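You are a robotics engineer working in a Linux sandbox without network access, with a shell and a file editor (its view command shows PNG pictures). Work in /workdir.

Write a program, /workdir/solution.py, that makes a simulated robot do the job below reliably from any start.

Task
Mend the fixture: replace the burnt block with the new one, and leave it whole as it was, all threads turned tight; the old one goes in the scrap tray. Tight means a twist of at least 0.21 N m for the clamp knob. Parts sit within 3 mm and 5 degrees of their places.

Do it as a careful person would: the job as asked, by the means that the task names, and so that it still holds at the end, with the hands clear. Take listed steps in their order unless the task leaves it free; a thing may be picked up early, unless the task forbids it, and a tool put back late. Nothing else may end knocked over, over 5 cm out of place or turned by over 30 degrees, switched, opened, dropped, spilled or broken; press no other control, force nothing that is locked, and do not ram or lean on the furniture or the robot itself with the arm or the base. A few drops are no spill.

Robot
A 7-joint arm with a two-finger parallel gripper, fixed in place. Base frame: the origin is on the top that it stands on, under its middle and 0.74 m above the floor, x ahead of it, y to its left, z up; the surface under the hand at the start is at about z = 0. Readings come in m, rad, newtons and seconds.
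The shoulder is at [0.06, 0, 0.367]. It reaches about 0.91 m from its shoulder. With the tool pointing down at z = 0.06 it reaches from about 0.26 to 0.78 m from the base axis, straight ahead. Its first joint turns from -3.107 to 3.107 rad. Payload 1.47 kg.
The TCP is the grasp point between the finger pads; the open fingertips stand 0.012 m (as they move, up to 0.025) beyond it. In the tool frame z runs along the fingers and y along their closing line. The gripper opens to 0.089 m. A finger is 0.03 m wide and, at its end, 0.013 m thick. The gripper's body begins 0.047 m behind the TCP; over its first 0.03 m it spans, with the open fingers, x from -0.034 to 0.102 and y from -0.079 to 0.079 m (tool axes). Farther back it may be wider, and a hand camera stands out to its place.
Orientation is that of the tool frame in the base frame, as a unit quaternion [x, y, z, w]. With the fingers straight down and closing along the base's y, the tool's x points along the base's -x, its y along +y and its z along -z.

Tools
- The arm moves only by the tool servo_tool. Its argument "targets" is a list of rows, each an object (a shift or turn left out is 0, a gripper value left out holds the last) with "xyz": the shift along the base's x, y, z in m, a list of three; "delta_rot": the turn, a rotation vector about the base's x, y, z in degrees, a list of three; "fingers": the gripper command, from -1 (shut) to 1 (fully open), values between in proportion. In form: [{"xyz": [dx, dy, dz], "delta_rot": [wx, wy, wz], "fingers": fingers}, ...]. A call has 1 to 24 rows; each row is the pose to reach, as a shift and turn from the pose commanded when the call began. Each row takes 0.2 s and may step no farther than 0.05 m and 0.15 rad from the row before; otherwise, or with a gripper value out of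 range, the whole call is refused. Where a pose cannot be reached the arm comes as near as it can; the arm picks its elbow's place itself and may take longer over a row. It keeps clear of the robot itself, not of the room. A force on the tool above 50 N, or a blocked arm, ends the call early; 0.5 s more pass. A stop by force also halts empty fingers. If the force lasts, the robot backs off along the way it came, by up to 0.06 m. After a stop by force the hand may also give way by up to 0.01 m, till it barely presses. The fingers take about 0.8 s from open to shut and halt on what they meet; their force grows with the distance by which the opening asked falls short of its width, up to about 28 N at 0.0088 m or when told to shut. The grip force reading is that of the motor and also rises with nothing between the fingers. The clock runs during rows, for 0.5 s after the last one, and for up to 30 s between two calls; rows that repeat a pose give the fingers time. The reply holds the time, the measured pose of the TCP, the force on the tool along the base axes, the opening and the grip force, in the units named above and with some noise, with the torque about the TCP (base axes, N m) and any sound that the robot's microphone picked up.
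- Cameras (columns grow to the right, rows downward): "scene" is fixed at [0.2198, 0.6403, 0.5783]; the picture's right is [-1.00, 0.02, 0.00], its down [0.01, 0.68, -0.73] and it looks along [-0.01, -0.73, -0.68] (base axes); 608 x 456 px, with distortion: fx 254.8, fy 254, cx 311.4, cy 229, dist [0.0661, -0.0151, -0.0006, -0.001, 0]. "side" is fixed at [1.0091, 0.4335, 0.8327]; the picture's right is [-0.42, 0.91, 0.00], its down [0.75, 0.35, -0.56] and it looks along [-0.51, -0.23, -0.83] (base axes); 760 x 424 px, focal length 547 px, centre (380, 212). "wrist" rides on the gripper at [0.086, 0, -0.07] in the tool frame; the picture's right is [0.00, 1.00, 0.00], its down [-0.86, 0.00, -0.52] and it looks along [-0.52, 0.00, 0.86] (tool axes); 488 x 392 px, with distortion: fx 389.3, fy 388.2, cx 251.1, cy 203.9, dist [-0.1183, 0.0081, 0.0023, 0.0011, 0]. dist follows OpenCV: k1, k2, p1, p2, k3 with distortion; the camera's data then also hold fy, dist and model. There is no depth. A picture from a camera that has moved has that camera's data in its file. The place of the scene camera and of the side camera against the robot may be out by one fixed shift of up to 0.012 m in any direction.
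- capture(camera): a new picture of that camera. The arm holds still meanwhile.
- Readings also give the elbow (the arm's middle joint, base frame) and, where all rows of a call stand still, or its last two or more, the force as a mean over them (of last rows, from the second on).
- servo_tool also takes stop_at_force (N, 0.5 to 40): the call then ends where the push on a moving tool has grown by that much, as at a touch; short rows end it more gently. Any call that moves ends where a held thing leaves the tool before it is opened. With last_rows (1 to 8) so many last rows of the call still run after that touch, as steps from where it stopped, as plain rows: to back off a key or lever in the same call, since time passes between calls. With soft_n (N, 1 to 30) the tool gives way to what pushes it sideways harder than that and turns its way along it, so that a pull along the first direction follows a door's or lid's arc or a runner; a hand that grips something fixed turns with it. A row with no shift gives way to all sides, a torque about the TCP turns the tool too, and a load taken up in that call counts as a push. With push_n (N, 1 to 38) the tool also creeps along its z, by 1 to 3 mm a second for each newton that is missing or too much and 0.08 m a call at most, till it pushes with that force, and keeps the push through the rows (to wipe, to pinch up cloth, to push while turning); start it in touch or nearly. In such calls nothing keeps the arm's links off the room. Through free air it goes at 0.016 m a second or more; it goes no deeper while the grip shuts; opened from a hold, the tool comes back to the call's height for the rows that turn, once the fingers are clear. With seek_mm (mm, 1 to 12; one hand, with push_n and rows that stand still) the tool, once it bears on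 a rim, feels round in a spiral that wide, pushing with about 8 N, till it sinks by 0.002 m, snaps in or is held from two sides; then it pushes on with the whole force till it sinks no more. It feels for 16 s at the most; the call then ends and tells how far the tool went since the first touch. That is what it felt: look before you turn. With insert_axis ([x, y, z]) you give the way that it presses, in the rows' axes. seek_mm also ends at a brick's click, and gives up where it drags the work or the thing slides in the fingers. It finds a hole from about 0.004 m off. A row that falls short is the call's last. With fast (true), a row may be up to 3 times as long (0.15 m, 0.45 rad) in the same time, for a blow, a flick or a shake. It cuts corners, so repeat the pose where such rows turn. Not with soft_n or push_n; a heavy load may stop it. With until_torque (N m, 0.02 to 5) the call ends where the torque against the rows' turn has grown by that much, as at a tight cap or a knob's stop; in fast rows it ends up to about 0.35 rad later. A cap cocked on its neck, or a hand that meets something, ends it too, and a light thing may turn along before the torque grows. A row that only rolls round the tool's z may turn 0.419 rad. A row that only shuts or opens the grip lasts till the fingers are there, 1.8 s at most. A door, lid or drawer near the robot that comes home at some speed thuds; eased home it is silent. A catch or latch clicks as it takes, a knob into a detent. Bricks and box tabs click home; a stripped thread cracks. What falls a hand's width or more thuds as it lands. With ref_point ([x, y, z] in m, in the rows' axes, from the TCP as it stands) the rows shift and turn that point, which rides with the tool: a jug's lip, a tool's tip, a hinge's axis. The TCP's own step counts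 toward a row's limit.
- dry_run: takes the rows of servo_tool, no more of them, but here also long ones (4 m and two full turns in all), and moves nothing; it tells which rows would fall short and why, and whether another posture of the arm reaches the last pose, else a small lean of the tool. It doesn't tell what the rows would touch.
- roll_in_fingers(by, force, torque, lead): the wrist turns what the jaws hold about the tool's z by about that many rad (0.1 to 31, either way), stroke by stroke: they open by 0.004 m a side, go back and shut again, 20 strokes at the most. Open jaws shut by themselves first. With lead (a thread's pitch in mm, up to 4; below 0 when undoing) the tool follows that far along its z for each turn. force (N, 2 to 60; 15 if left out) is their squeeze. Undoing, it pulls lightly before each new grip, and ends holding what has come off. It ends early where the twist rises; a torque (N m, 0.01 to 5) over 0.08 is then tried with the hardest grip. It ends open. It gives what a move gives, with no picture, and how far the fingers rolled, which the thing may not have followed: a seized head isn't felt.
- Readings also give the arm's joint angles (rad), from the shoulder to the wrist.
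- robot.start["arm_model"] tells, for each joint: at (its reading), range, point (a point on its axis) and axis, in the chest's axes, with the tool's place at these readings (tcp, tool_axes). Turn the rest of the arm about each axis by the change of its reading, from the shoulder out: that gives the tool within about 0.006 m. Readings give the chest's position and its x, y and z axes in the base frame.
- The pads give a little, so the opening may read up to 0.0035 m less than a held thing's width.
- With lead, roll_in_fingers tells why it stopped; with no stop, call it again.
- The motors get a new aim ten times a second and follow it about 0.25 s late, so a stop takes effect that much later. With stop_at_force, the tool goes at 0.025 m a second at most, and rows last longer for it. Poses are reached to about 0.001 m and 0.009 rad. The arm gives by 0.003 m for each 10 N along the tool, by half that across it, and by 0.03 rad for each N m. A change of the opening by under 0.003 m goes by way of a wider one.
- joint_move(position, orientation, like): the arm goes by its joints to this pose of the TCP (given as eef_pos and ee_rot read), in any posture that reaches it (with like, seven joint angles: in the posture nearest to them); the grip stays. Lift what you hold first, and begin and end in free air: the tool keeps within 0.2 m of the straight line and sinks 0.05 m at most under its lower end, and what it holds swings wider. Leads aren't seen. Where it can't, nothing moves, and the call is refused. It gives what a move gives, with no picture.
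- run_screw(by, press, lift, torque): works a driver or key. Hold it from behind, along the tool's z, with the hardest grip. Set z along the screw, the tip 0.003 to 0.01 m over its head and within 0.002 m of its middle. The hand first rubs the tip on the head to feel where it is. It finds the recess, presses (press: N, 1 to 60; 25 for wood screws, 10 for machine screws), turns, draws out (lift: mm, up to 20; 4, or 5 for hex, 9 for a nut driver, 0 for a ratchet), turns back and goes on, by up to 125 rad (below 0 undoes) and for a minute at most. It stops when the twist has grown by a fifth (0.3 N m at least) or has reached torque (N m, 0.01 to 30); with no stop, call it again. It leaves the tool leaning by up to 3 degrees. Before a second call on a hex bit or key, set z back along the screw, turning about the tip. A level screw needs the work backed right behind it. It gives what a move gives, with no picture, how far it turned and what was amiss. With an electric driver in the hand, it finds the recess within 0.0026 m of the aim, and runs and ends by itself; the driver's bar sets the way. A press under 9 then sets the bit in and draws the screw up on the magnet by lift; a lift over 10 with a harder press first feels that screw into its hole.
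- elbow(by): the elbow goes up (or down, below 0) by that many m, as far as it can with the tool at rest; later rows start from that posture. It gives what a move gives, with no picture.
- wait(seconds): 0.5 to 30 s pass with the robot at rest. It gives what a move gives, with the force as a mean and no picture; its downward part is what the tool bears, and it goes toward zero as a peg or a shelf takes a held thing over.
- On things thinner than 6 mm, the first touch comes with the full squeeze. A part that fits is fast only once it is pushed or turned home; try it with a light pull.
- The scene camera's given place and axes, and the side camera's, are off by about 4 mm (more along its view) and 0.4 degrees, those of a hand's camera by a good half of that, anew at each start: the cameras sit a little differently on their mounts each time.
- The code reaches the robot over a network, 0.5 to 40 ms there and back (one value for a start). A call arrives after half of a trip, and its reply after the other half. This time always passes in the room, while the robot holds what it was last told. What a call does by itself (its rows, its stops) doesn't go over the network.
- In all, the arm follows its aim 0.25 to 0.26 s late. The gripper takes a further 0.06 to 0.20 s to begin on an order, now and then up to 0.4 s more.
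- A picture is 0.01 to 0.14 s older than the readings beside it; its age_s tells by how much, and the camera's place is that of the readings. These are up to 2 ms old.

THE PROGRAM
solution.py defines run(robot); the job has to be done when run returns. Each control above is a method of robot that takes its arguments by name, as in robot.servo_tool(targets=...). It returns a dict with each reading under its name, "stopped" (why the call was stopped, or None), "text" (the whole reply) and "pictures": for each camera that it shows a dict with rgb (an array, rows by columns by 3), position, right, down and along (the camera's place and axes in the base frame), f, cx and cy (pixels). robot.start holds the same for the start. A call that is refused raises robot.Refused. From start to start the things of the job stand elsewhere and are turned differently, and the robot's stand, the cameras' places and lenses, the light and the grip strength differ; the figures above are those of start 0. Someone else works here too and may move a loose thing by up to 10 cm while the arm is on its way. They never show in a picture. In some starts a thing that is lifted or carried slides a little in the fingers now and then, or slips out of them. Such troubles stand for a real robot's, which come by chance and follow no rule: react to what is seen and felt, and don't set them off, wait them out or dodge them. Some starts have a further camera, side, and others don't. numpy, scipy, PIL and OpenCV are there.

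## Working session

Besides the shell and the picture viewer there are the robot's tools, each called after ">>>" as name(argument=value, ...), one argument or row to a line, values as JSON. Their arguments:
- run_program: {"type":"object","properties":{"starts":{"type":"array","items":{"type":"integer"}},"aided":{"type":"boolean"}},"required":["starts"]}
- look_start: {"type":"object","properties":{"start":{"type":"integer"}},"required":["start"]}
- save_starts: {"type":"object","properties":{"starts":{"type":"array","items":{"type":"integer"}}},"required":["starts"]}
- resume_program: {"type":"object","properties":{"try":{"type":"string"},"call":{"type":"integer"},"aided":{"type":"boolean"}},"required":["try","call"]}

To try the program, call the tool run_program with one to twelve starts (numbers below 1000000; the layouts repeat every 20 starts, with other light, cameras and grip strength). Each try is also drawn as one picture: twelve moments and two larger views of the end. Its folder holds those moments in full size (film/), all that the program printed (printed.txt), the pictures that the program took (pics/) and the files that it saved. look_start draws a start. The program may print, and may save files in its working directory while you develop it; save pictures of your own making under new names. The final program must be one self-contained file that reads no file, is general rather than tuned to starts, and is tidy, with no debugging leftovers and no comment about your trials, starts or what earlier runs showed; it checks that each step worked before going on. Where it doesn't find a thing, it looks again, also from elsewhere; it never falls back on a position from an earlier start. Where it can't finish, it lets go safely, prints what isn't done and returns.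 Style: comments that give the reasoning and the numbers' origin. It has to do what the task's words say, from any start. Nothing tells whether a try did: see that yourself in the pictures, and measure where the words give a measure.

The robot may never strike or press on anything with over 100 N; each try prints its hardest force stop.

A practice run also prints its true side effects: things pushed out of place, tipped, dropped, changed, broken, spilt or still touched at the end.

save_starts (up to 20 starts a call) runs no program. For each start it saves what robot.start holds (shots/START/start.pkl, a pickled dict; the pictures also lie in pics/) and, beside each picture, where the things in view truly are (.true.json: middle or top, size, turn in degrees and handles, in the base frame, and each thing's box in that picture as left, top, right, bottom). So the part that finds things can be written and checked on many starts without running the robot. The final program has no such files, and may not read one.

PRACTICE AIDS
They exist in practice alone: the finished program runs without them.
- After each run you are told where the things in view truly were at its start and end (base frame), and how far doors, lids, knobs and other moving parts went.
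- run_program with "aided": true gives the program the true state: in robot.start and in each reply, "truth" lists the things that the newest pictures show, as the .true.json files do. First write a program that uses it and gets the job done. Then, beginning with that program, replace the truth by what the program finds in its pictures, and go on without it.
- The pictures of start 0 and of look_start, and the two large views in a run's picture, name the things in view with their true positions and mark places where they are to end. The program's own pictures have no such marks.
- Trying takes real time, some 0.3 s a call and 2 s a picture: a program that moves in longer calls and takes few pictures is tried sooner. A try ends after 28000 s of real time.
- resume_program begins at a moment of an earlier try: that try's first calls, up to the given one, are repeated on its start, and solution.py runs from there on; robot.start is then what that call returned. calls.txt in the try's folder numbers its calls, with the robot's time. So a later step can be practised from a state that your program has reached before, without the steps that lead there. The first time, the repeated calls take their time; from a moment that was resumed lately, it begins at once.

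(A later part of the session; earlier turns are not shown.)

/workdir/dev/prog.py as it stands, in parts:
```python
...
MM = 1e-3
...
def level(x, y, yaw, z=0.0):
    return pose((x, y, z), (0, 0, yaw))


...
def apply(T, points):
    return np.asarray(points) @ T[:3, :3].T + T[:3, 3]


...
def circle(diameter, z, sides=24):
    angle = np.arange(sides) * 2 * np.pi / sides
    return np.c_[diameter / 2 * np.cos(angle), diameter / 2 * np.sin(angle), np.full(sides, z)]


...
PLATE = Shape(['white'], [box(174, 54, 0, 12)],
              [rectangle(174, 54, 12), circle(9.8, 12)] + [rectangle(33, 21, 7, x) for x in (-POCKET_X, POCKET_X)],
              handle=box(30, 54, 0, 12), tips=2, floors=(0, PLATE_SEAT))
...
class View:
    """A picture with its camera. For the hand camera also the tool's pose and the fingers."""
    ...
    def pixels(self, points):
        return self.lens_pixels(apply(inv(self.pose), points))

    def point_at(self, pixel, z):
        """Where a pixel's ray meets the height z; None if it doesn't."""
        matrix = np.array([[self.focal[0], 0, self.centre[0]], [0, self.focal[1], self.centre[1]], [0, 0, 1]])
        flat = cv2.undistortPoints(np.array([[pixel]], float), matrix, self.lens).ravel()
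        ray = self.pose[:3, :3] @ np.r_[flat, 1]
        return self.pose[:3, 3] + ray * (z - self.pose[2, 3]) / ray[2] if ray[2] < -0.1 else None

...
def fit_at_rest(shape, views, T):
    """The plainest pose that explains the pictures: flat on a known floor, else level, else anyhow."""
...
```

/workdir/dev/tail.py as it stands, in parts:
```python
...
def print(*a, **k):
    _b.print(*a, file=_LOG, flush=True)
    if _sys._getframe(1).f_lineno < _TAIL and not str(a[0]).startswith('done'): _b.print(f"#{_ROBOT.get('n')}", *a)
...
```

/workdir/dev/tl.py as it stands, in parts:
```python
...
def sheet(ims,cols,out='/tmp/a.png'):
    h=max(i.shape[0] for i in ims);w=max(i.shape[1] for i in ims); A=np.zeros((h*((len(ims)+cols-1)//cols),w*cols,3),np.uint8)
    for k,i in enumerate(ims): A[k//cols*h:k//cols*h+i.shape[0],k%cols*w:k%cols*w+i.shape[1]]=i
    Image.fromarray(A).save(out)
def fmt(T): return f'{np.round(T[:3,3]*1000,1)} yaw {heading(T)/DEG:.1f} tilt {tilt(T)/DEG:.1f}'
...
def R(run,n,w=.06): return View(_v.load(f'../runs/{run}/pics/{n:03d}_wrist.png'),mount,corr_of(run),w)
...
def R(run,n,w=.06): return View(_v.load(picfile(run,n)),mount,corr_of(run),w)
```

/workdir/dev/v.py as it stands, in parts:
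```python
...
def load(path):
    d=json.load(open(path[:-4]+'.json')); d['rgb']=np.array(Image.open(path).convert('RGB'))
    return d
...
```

```bash
cd /workdir; python3 - <<'E'
import pickle,numpy as np,glob
for s in list(range(40))+[43,63,83,103,123,143]:
    try: d=pickle.load(open(f'shots/{s}/start.pkl','rb'))
    except Exception as e: continue
    P=d['pictures']
    print(s,d['eef_pos'],np.round(d['joint angles'],2).tolist(),'scene',np.round(P['scene']['position'],2).tolist(),'side',np.round(P['side']['position'],2).tolist() if 'side' in P else None)
print(d['text'])
print(d['arm_model'])
E
```

```text
0 [0.4581, 0.2746, 0.2994] [0.32, 0.08, 0.3, 2.04, -0.03, 1.03, -2.52] scene [0.22, 0.64, 0.58] side [1.01, 0.43, 0.83]
1 [0.249, 0.3901, 0.3633] [1.01, -0.14, 0.1, 2.09, 0.02, 1.19, -2.03] scene [0.06, 0.5, 0.58] side [0.52, 0.97, 0.82]
2 [0.2717, 0.4163, 0.3349] [1.0, -0.01, 0.1, 2.03, 0.0, 1.12, -2.04] scene [0.4, 0.64, 0.58] side [1.04, 0.43, 0.82]
3 [0.381, 0.355, 0.3244] [0.74, 0.03, 0.1, 2.01, -0.0, 1.1, -2.3] scene [0.22, 0.64, 0.74] side [0.48, -0.06, 0.69]
4 [-0.1151, 0.4322, 0.3491] [1.86, -0.03, 0.1, 2.0, 0.0, 1.16, -1.19] scene [0.22, 0.64, 0.58] side [0.36, 0.95, 0.91]
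5 [0.2808, -0.2202, 0.3584] [-0.9, -0.57, 0.1, 2.47, 0.06, 1.24, 2.3] scene [0.06, -0.49, 0.58] side [0.65, -0.99, 0.7]
6 [0.4518, -0.1014, 0.3367] [-1.77, -0.88, 1.16, 2.18, 0.8, 1.46, 2.23] scene [0.23, 0.64, 0.58] side [1.0, 0.5, 0.73]
7 [0.3356, -0.2209, 0.3198] [-0.88, -0.39, 0.18, 2.44, 0.08, 1.09, 2.4] scene [0.4, -0.64, 0.58] side [0.57, -1.4, 0.74]
8 [0.1621, -0.3806, 0.3286] [-1.38, -0.25, 0.06, 2.3, 0.02, 1.09, 1.82] scene [0.4, -0.65, 0.73] side [0.94, -0.73, 0.7]
9 [0.2612, 0.2503, 0.3049] [0.77, -0.5, 0.11, 2.57, 0.06, 1.07, -2.3] scene [0.06, 0.5, 0.58] side [0.44, 1.04, 0.77]
10 [0.1205, 0.3377, 0.3622] [1.27, -0.46, 0.1, 2.37, 0.05, 1.22, -1.79] scene [0.4, -0.64, 0.74] side [0.7, -0.72, 0.91]
11 [0.1846, 0.4994, 0.2588] [1.21, 0.22, 0.13, 1.97, -0.04, 0.95, -1.79] scene [0.4, 0.5, 0.57] side [0.77, 0.62, 0.83]
12 [0.4839, 0.2256, 0.2599] [0.09, 0.12, 0.41, 2.11, -0.06, 0.92, -2.61] scene [0.41, -0.64, 0.58] side [0.36, -0.95, 1.11]
13 [0.2424, 0.3045, 0.3579] [0.89, -0.41, 0.12, 2.35, 0.05, 1.2, -2.16] scene [0.06, 0.64, 0.58] side [0.92, 0.55, 0.83]
14 [-0.0602, -0.512, 0.2715] [-1.7, 0.24, -0.11, 1.91, 0.03, 1.0, 1.32] scene [0.39, -0.5, 0.58] side [0.52, -1.0, 0.79]
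15 [0.4761, 0.2045, 0.3456] [0.35, -0.03, 0.1, 2.02, 0.0, 1.15, -2.69] scene [0.23, 0.49, 0.74] side [0.36, -0.44, 0.58]
16 [0.1289, -0.3885, 0.3082] [-1.48, -0.23, 0.08, 2.34, 0.02, 1.03, 1.73] scene [0.4, -0.64, 0.58] side [1.03, -0.37, 0.81]
17 [0.0775, -0.3941, 0.269] [-1.6, -0.18, 0.08, 2.41, 0.02, 0.91, 1.6] scene [0.39, -0.5, 0.58] side [0.45, -1.41, 0.89]
18 [0.4622, -0.0272, 0.3128] [1.47, 1.07, -1.95, 2.22, 0.96, 1.54, 2.3] scene [0.06, 0.49, 0.58] side [1.07, 0.41, 0.57]
19 [0.4629, -0.01, 0.3376] [1.5, 1.07, -2.0, 2.17, 0.92, 1.6, 2.35] scene [0.05, -0.64, 0.58] side [0.04, -0.26, 0.81]
20 [0.4305, 0.0947, 0.3403] [1.57, -0.75, -1.06, 2.26, -0.65, 1.36, -2.33] scene [0.23, 0.65, 0.74] side [1.12, 0.46, 0.71]
21 [-0.0589, 0.3556, 0.3666] [1.77, -0.34, 0.11, 2.27, 0.04, 1.22, -1.28] scene [0.39, 0.5, 0.74] side [0.45, 1.04, 0.81]
23 [0.3799, 0.3404, 0.3178] [0.71, 0.0, 0.1, 2.06, 0.0, 1.07, -2.33] scene [0.22, 0.64, 0.58] side [0.56, 1.07, 0.77]
24 [0.1914, 0.3332, 0.2761] [1.08, -0.32, 0.12, 2.51, 0.04, 0.94, -1.98] scene [0.39, 0.5, 0.58] side [0.89, 0.12, 0.64]
25 [-0.0811, -0.3721, 0.3363] [-2.03, -0.24, 0.09, 2.27, 0.02, 1.12, 1.19] scene [0.05, -0.5, 0.57] side [0.49, -0.91, 0.8]
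26 [0.3428, 0.124, 0.2914] [0.99, -0.61, -0.53, 2.62, -0.33, 1.08, -2.44] scene [0.4, 0.64, 0.58] side [1.06, 0.5, 0.72]
27 [0.435, -0.1582, 0.3213] [-1.02, -0.24, 0.58, 2.27, 0.15, 1.08, 2.62] scene [0.06, -0.64, 0.58] side [0.43, -1.13, 0.59]
28 [0.4479, -0.1168, 0.3294] [-0.89, -0.26, 0.56, 2.26, 0.15, 1.1, 2.73] scene [0.22, -0.64, 0.58] side [0.92, -0.5, 0.88]
29 [0.3743, 0.1154, 0.2657] [1.14, -0.52, -0.75, 2.59, -0.42, 0.99, -2.45] scene [0.06, 0.5, 0.58] side [0.66, 0.04, 0.85]
30 [0.4486, -0.1147, 0.3452] [-1.8, -0.87, 1.15, 2.16, 0.78, 1.47, 2.2] scene [0.23, -0.49, 0.58] side [0.97, 0.4, 0.88]
31 [0.5289, -0.0739, 0.2701] [0.6, 0.11, -0.78, 2.12, 0.1, 0.95, 2.91] scene [0.4, 0.49, 0.58] side [0.9, 0.69, 0.7]
32 [0.3791, 0.2882, 0.2586] [0.62, -0.04, 0.12, 2.3, 0.01, 0.89, -2.41] scene [0.41, -0.64, 0.58] side [1.02, 0.36, 0.78]
33 [0.414, 0.2069, 0.3225] [0.97, -0.21, -0.42, 2.26, -0.09, 1.08, -2.53] scene [0.4, 0.64, 0.74] side [1.29, 0.69, 1.47]
34 [0.0757, -0.3871, 0.2672] [-1.6, -0.2, 0.07, 2.43, 0.02, 0.91, 1.6] scene [0.39, -0.5, 0.58] side [0.45, -1.06, 0.75]
35 [0.4714, -0.101, 0.2585] [-1.06, -0.09, 0.8, 2.32, 0.09, 0.89, 2.83] scene [0.23, 0.5, 0.74] side [1.07, 0.36, 0.82]
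36 [0.4622, 0.0247, 0.2982] [1.24, -0.43, -1.09, 2.31, -0.43, 1.08, -2.73] scene [0.23, -0.64, 0.58] side [-0.07, -0.63, 0.61]
37 [0.3926, -0.1261, 0.355] [-0.46, -0.41, 0.09, 2.36, 0.04, 1.19, 2.74] scene [0.06, -0.5, 0.74] side [0.52, -1.03, 0.75]
38 [0.2138, 0.4416, 0.3299] [1.12, -0.01, 0.12, 2.04, 0.0, 1.11, -1.91] scene [0.4, 0.64, 0.58] side [0.99, 0.59, 0.65]
39 [0.334, 0.4072, 0.3502] [0.86, 0.06, 0.12, 1.91, -0.01, 1.18, -2.16] scene [0.22, -0.64, 0.58] side [0.83, -0.3, 0.77]
43 [-0.1511, 0.4545, 0.268] [1.9, 0.17, 0.11, 2.01, -0.02, 0.96, -1.12] scene [0.22, 0.64, 0.74] side [0.43, 0.99, 0.87]
63 [0.0131, 0.4976, 0.3412] [1.56, 0.09, 0.1, 1.89, -0.01, 1.16, -1.47] scene [0.39, 0.5, 0.58] side [0.57, 0.11, 0.82]
83 [0.0428, 0.4737, 0.3106] [1.5, 0.03, 0.1, 2.05, -0.0, 1.06, -1.53] scene [0.4, 0.65, 0.74] side [0.39, 0.01, 0.8]
103 [0.2559, 0.2552, 0.2739] [0.8, -0.45, 0.12, 2.63, 0.06, 0.96, -2.28] scene [0.22, 0.5, 0.57] side [0.48, 0.98, 0.82]
123 [0.0819, 0.3938, 0.293] [1.41, -0.21, 0.1, 2.37, 0.03, 0.99, -1.65] scene [0.4, -0.49, 0.58] side [0.51, 0.99, 0.85]
143 [-0.0337, 0.3608, 0.2659] [1.72, -0.25, 0.1, 2.48, 0.03, 0.9, -1.34] scene [0.4, 0.5, 0.74] side [0.55, 0.07, 0.79]
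clock: 0.0
eef_pos: [-0.0337, 0.3608, 0.2659]
ee_rot: [0.0, 1.0, 0.0, 0.0]
force: [-0.1, -0.1, 0.1]
wrist_torque: [0.0, -0.02, 0.02]
width: 0.0887
grasp_force: 0.0
joint angles: [1.717, -0.246, 0.105, 2.484, 0.031, 0.904, -1.342]
elbow: [0.0588, -0.019, 0.6638]
chest position: [0.0, -0.0001, 0.367]
chest axes: [[1.0, -0.0002, 0.0], [0.0002, 1.0, 0.0], [0.0, 0.0, 1.0]]
{'at': [1.7181, -0.24609, 0.10437, 2.48291, 0.03229, 0.90391, -1.34198], 'range': [[-3.05433, 3.05433], [-2.02458, 2.05949], [-3.05433, 3.05433], [-0.05236, 3.15905], [-3.05433, 3.05433], [-1.65806, 3.10669], [-3.05433, 3.05433]], 'point': [[0.06, 0.0, 0.0], [0.06, 0.0, 0.0], [0.0705, -0.0706, 0.2842], [0.0576, -0.0213, 0.2969], [-0.0166, 0.2869, 0.1459], [-0.0166, 0.2869, 0.1459], [-0.0338, 0.3609, 0.0489]], 'axis': [[0.0, 0.0, 1.0], [-0.9892, -0.1467, 0.0], [0.0358, -0.241, 0.9699], [-0.969, -0.2459, -0.0254], [-0.178, 0.7653, -0.6186], [-0.974, -0.2266, -0.0001], [0.0001, -0.0001, -1.0]], 'slides': [False, False, False, False, False, False, False], 'tcp': [-0.0338, 0.3609, -0.1009], 'tool_axes': [[-1.0, 0.0003, -0.0001], [0.0003, 1.0, -0.0001], [0.0001, -0.0001, -1.0]]}
```

```bash
cd /workdir; python3 - <<'E'
from PIL import Image
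ims=[Image.open(f'shots/43/pics/000_{n}.png').convert('RGB') for n in ('scene','side')]
ims=[i.resize((int(i.width*700/i.height),700),Image.LANCZOS) for i in ims]
A=Image.new('RGB',(sum(i.width for i in ims),700)); x=0
for i in ims: A.paste(i,(x,0)); x+=i.width
A.save('/tmp/a.png'); print(A.size)
E
```

```text
(2187, 700)
```

View /tmp/a.png

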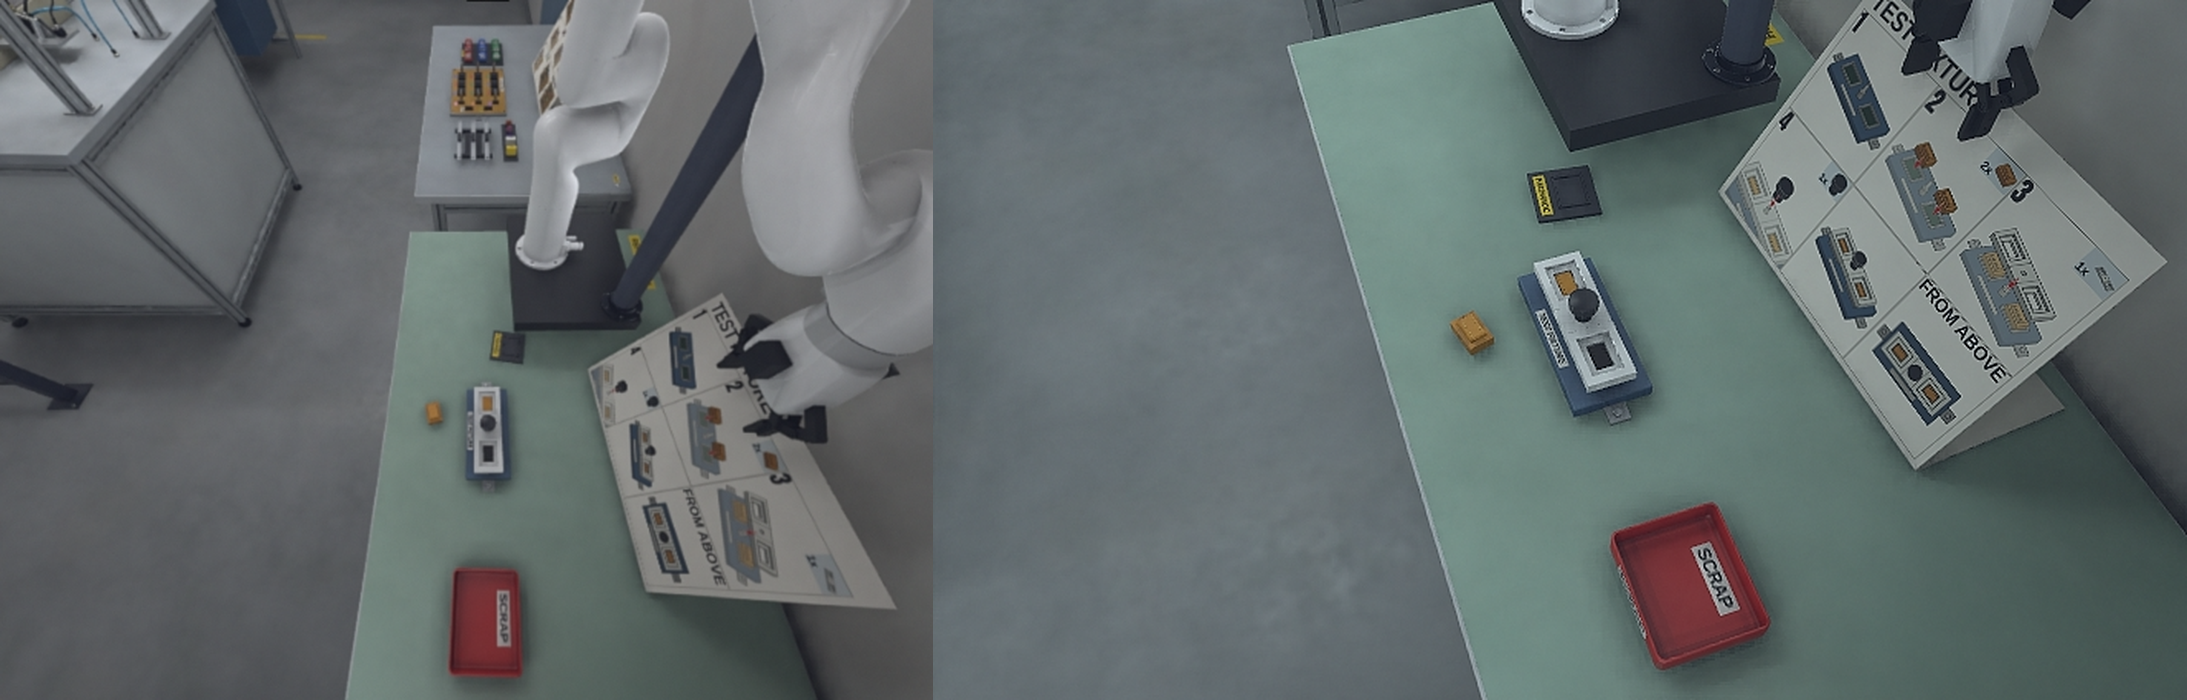

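```bash
cd /workdir; python3 - <<'E'
from PIL import Image, ImageDraw
S=[4,5,14,17,21,25,33,34,37,39,10,123]
A=Image.new('RGB',(4*480,3*360))
for k,s in enumerate(S):
    i=Image.open(f'shots/{s}/pics/000_scene.png').convert('RGB').resize((480,360)); ImageDraw.Draw(i).text((5,5),str(s),fill=(255,255,0))
    A.paste(i,(k%4*480,k//4*360))
A.save('/tmp/a.png')
E
```

```text
(no output)
```

View /tmp/a.png

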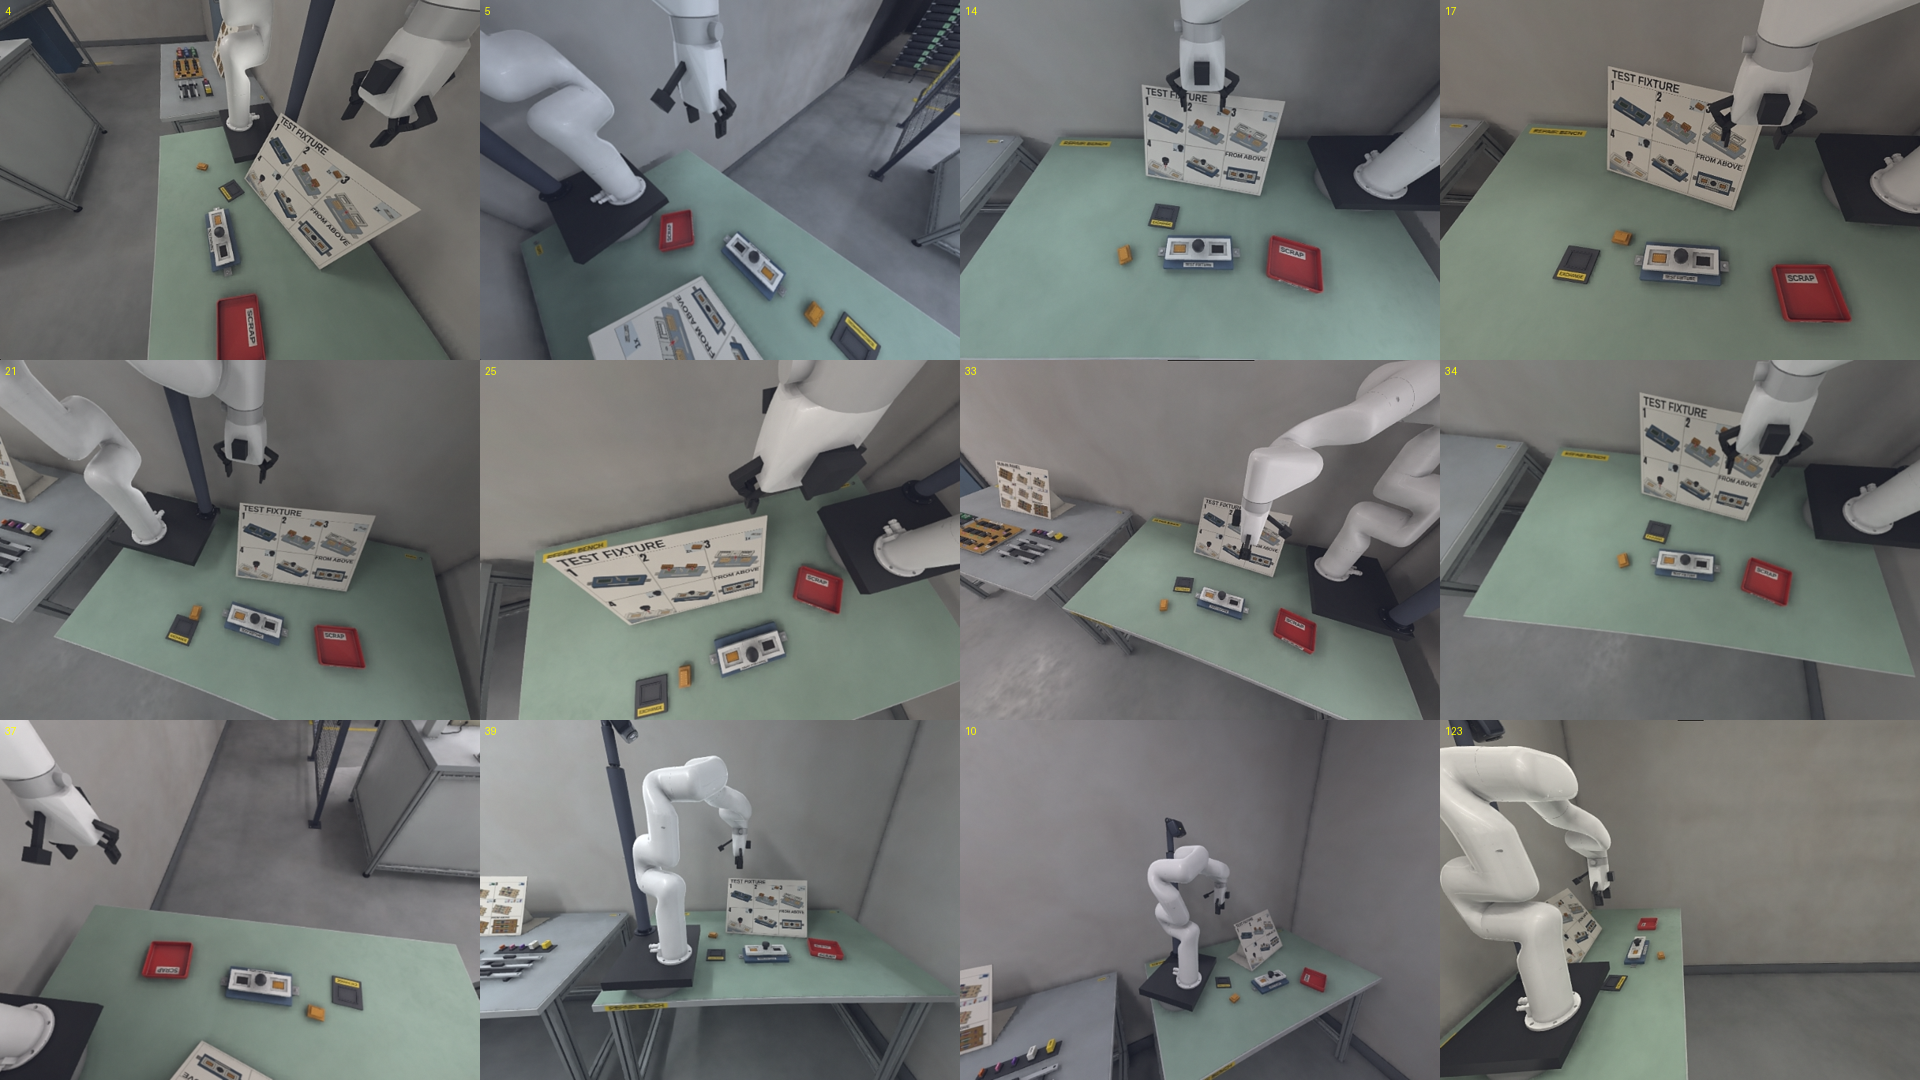

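```bash
cd /workdir/dev; cp ../solution.py /tmp/sol_keep.py; python3 - <<'E'
from tl import *
def V(s,n): return View(pickle.load(open(f'../shots/{s}/start.pkl','rb'))['pictures'][n])
v=V(43,'side'); print(v.point_at(np.array([(1740-933)*424/700,62*424/700]),0.1))
v=V(43,'scene'); print(v.point_at(np.array([622*456/700,305*456/700]),0.1))
ims=[]
for s in (39,10,123,32,12):
    v=V(s,'scene'); im=cv2.resize(v.rgb,None,fx=2,fy=2,interpolation=cv2.INTER_CUBIC)
    for z in np.arange(.1,1.01,.1):
        u=v.pixels(np.array([-0.115,0.18,z])); cv2.circle(im,tuple(int(a) for a in u*2),3,(255,0,0),-1)
    c=(v.pixels(np.array([0,0.18,.6]))*2).astype(int)
    ims.append(np.array(Image.fromarray(im).crop((c[0]-180,c[1]-350,c[0]+180,c[1]+350))))
sheet(ims,5)
E
cat > ../solution.py <<'E'
import numpy as np
def run(robot):
    p=np.array(robot.start['eef_pos'])
    for b in (95,100,105,110,115,120):
      for r in (0.3,0.5):
        out=[]
        for z in (0.15,0.27,0.37):
            g=np.array([0.06+r*np.cos(np.radians(b)),r*np.sin(np.radians(b)),z])
            rep=robot.dry_run(targets=[{'xyz':(g-p).tolist()}])
            out.append(rep['text'][:150].replace('\n',' '))
        print(b,r,out)
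E
```

```text
[-0.10466798  0.16396245  0.1       ]
[-0.11068326  0.1494894   0.1       ]
```

>>> run_program(
  starts=[43],
  aided=true,
)

```text
start 43: the program ran to its end; ended at 0 s after 36 calls; force stops 0; side effects: none; picture: runs/020_start43/film.png
truly, at the start (base frame, m): block middle [0.2, 0.378, 0.026], turned 90.0 degrees; block middle [0.316, 0.388, 0.01], turned -76.0 degrees; guide plate middle [0.2, 0.43, 0.036], turned 90.0 degrees; clamp knob middle [0.2, 0.43, 0.057], turned 90.0 degrees; burnt block middle [0.2, 0.482, 0.026], turned 90.0 degrees; scrap top [0.21, 0.735, 0.004], turned 89.0 degrees; fixture leaflet middle [-0.144, 0.486, 0.133], turned 93.0 degrees
truly, at the end (base frame, m): block middle [0.2, 0.378, 0.026], turned 90.0 degrees; block middle [0.316, 0.388, 0.01], turned -76.0 degrees; guide plate middle [0.2, 0.43, 0.036], turned 90.0 degrees; clamp knob middle [0.2, 0.43, 0.057], turned 90.0 degrees; burnt block middle [0.2, 0.482, 0.026], turned 90.0 degrees; scrap top [0.21, 0.735, 0.004], turned 89.0 degrees; fixture leaflet middle [-0.144, 0.486, 0.133], turned 93.0 degrees
95 0.3 ['every row is in reach', 'every row is in reach', 'every row is in reach']
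95 0.5 ['every row is in reach', 'every row is in reach', 'every row is in reach']
100 0.3 ['every row is in reach', 'every row is in reach', 'every row is in reach']
100 0.5 ['every row is in reach', 'every row is in reach', 'every row is in reach']
105 0.3 ['every row is in reach', 'every row is in reach', 'every row is in reach']
105 0.5 ['every row is in reach', 'every row is in reach', 'every row is in reach']
110 0.3 ['every row is in reach', 'every row is in reach', 'every row is in reach']
110 0.5 ['every row is in reach', 'every row is in reach', 'every row is in reach']
115 0.3 ['every row is in reach', 'every row is in reach', 'every row is in reach']
115 0.5 ['every row is in reach', 'every row is in reach', 'every row is in reach']
120 0.3 ["would fall short: row 1 (row 1: the arm would meet the robot's body; short by 0.018 m and 0.0 rad; no clear posture reaches the last pose from here; i", "would fall short: row 1 (row 1: the arm would meet the robot's body; short by 0.016 m and 0.0 rad; no clear posture reaches the last pose from here; i", "would fall short: row 1 (row 1: the arm would meet the robot's body; short by 0.017 m and 0.0 rad; no clear posture reaches the last pose from here; i"]
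120 0.5 ['every row is in reach', 'every row is in reach', 'every row is in reach']
```

View /tmp/a.png

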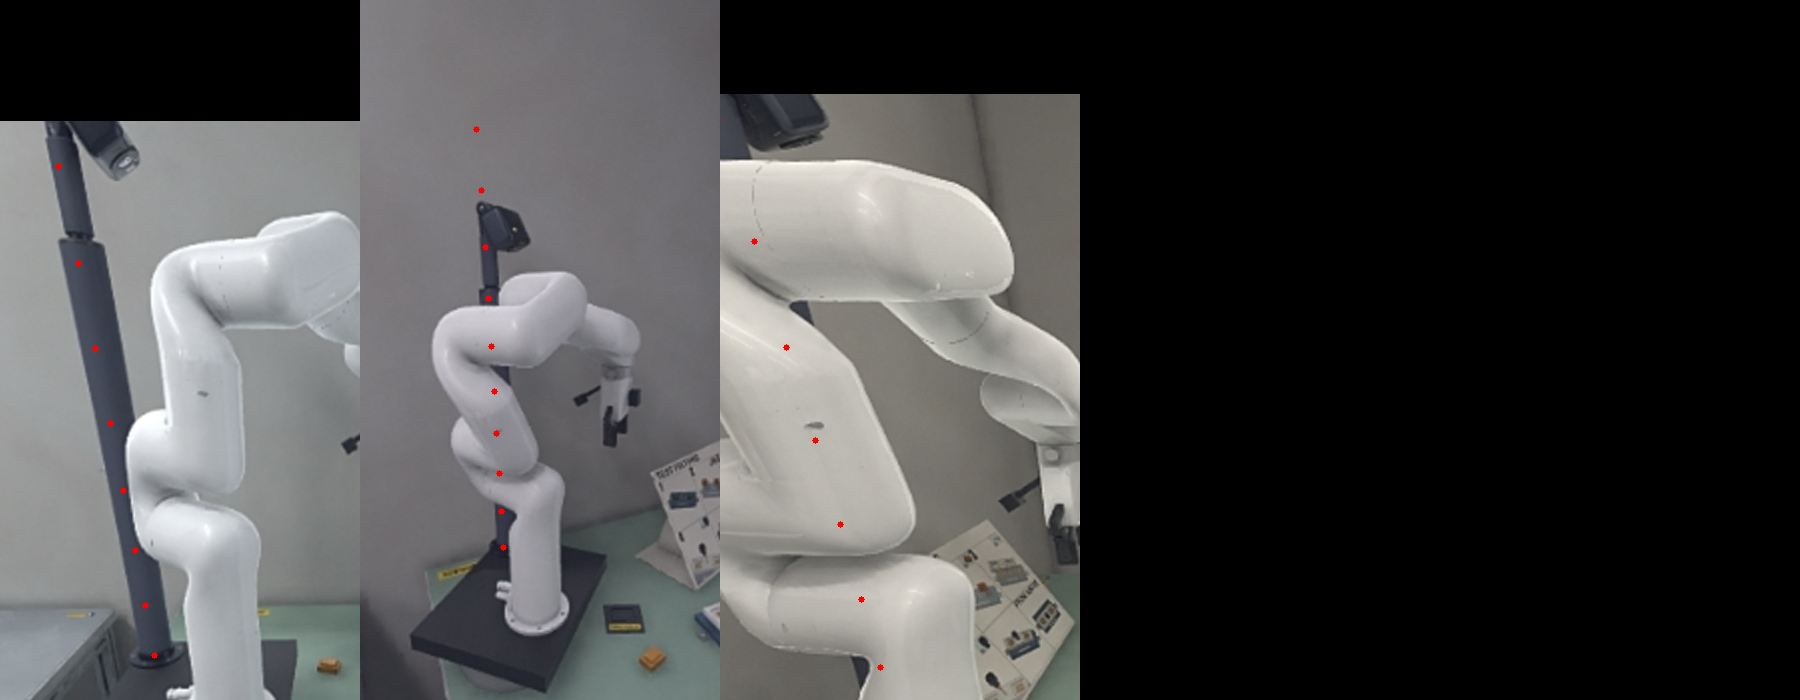

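```bash
cd /workdir/dev; grep -n "recognise1 guide plate\|close_on guide" ../runs/018_start40/log.txt ../runs/018_start45/log.txt | cut -c1-170 | head -12; python3 - <<'E'
from tl import *
ims=[]
for n in (80,88):
    v=R('018_start40',n); T=fit_at_rest(PLATE,[v],level(.507,.228,0)); print(fmt(T))
    for z in (12,7):
        g=np.stack(np.meshgrid(np.arange(-900,900)*.1,np.arange(-300,300)*.1),-1); P=np.insert(g,2,z,axis=2)*MM
        im=cv2.remap(v.rgb,v.pixels(apply(T,P)).astype('f'),None,cv2.INTER_CUBIC)
        for x in range(-90,91,10): cv2.line(im,(900+x*10,295),(900+x*10,305),(255,0,0)); cv2.putText(im,str(x),(890+x*10,320),0,.4,(255,0,0))
        for y in range(-30,31,5):
            for x in (-52,52): cv2.line(im,(895+x*10,300+y*10),(905+x*10,300+y*10),(255,0,0))
        ims.append(im)
sheet(ims[:2],1)
E
```

```text
../runs/018_start40/log.txt:58: #67 recognise1 guide plate 0.99 [519.8, 150.2, 30.0] yaw 0.4 tilt 0.0 ERR [-0.2, 0.2, -0.0] dyaw 0.4 truetilt 0
../runs/018_start40/log.txt:62: #70 close_on guide plate [520.5, 150.4, 30.0] yaw 0.3 tilt 0.0 ERR [0.5, 0.4, -0.0] dyaw 0.3 truetilt 0 lean [ 0.  0. -0.] twist 0.31 w 0.
../runs/018_start40/log.txt:70: #80 recognise1 guide plate 1.00 [507.2, 228.5, 0.0] yaw 0.5 tilt 0.0 ERR [0.2, 0.5, 0.0] dyaw 0.5 truetilt 0
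../runs/018_start40/log.txt:79: #88 recognise1 guide plate 1.00 [507.4, 228.8, -0.0] yaw 0.6 tilt 0.0 ERR [0.4, 0.8, -0.0] dyaw 0.6 truetilt 0
../runs/018_start40/log.txt:88: #96 recognise1 guide plate 1.00 [507.5, 228.9, 0.0] yaw 0.6 tilt 0.0 ERR [0.5, 0.9, 0.0] dyaw 0.6 truetilt 0
../runs/018_start40/log.txt:97: #104 recognise1 guide plate 1.00 [507.4, 228.6, 0.0] yaw 0.6 tilt 0.0 ERR [0.4, 0.6, 0.0] dyaw 0.6 truetilt 0
../runs/018_start40/log.txt:106: #112 recognise1 guide plate 1.00 [507.3, 228.8, 0.0] yaw 0.6 tilt 0.0 ERR [0.3, 0.8, 0.0] dyaw 0.6 truetilt 0
../runs/018_start40/log.txt:115: #120 recognise1 guide plate 1.00 [507.4, 228.7, -0.0] yaw 0.6 tilt 0.0 ERR [0.4, 0.7, -0.0] dyaw 0.6 truetilt 0
../runs/018_start40/log.txt:124: #128 recognise1 guide plate 1.00 [507.8, 228.7, -0.0] yaw 0.6 tilt 0.0 ERR [0.8, 0.7, -0.0] dyaw 0.6 truetilt 0
../runs/018_start40/log.txt:133: #136 recognise1 guide plate 1.00 [507.5, 228.8, 0.0] yaw 0.6 tilt 0.0 ERR [0.5, 0.8, 0.0] dyaw 0.6 truetilt 0
../runs/018_start40/log.txt:142: #144 recognise1 guide plate 1.00 [507.5, 229.0, 0.0] yaw 0.6 tilt 0.0 ERR [0.5, 1.0, 0.0] dyaw 0.6 truetilt 0
../runs/018_start40/log.txt:151: #152 recognise1 guide plate 1.00 [507.3, 228.8, 0.0] yaw 0.6 tilt 0.0 ERR [0.3, 0.8, 0.0] dyaw 0.6 truetilt 0
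[507.1 228.5   0. ] yaw 0.5 tilt 0.0
[507.4 228.8   0. ] yaw 0.6 tilt 0.0
```

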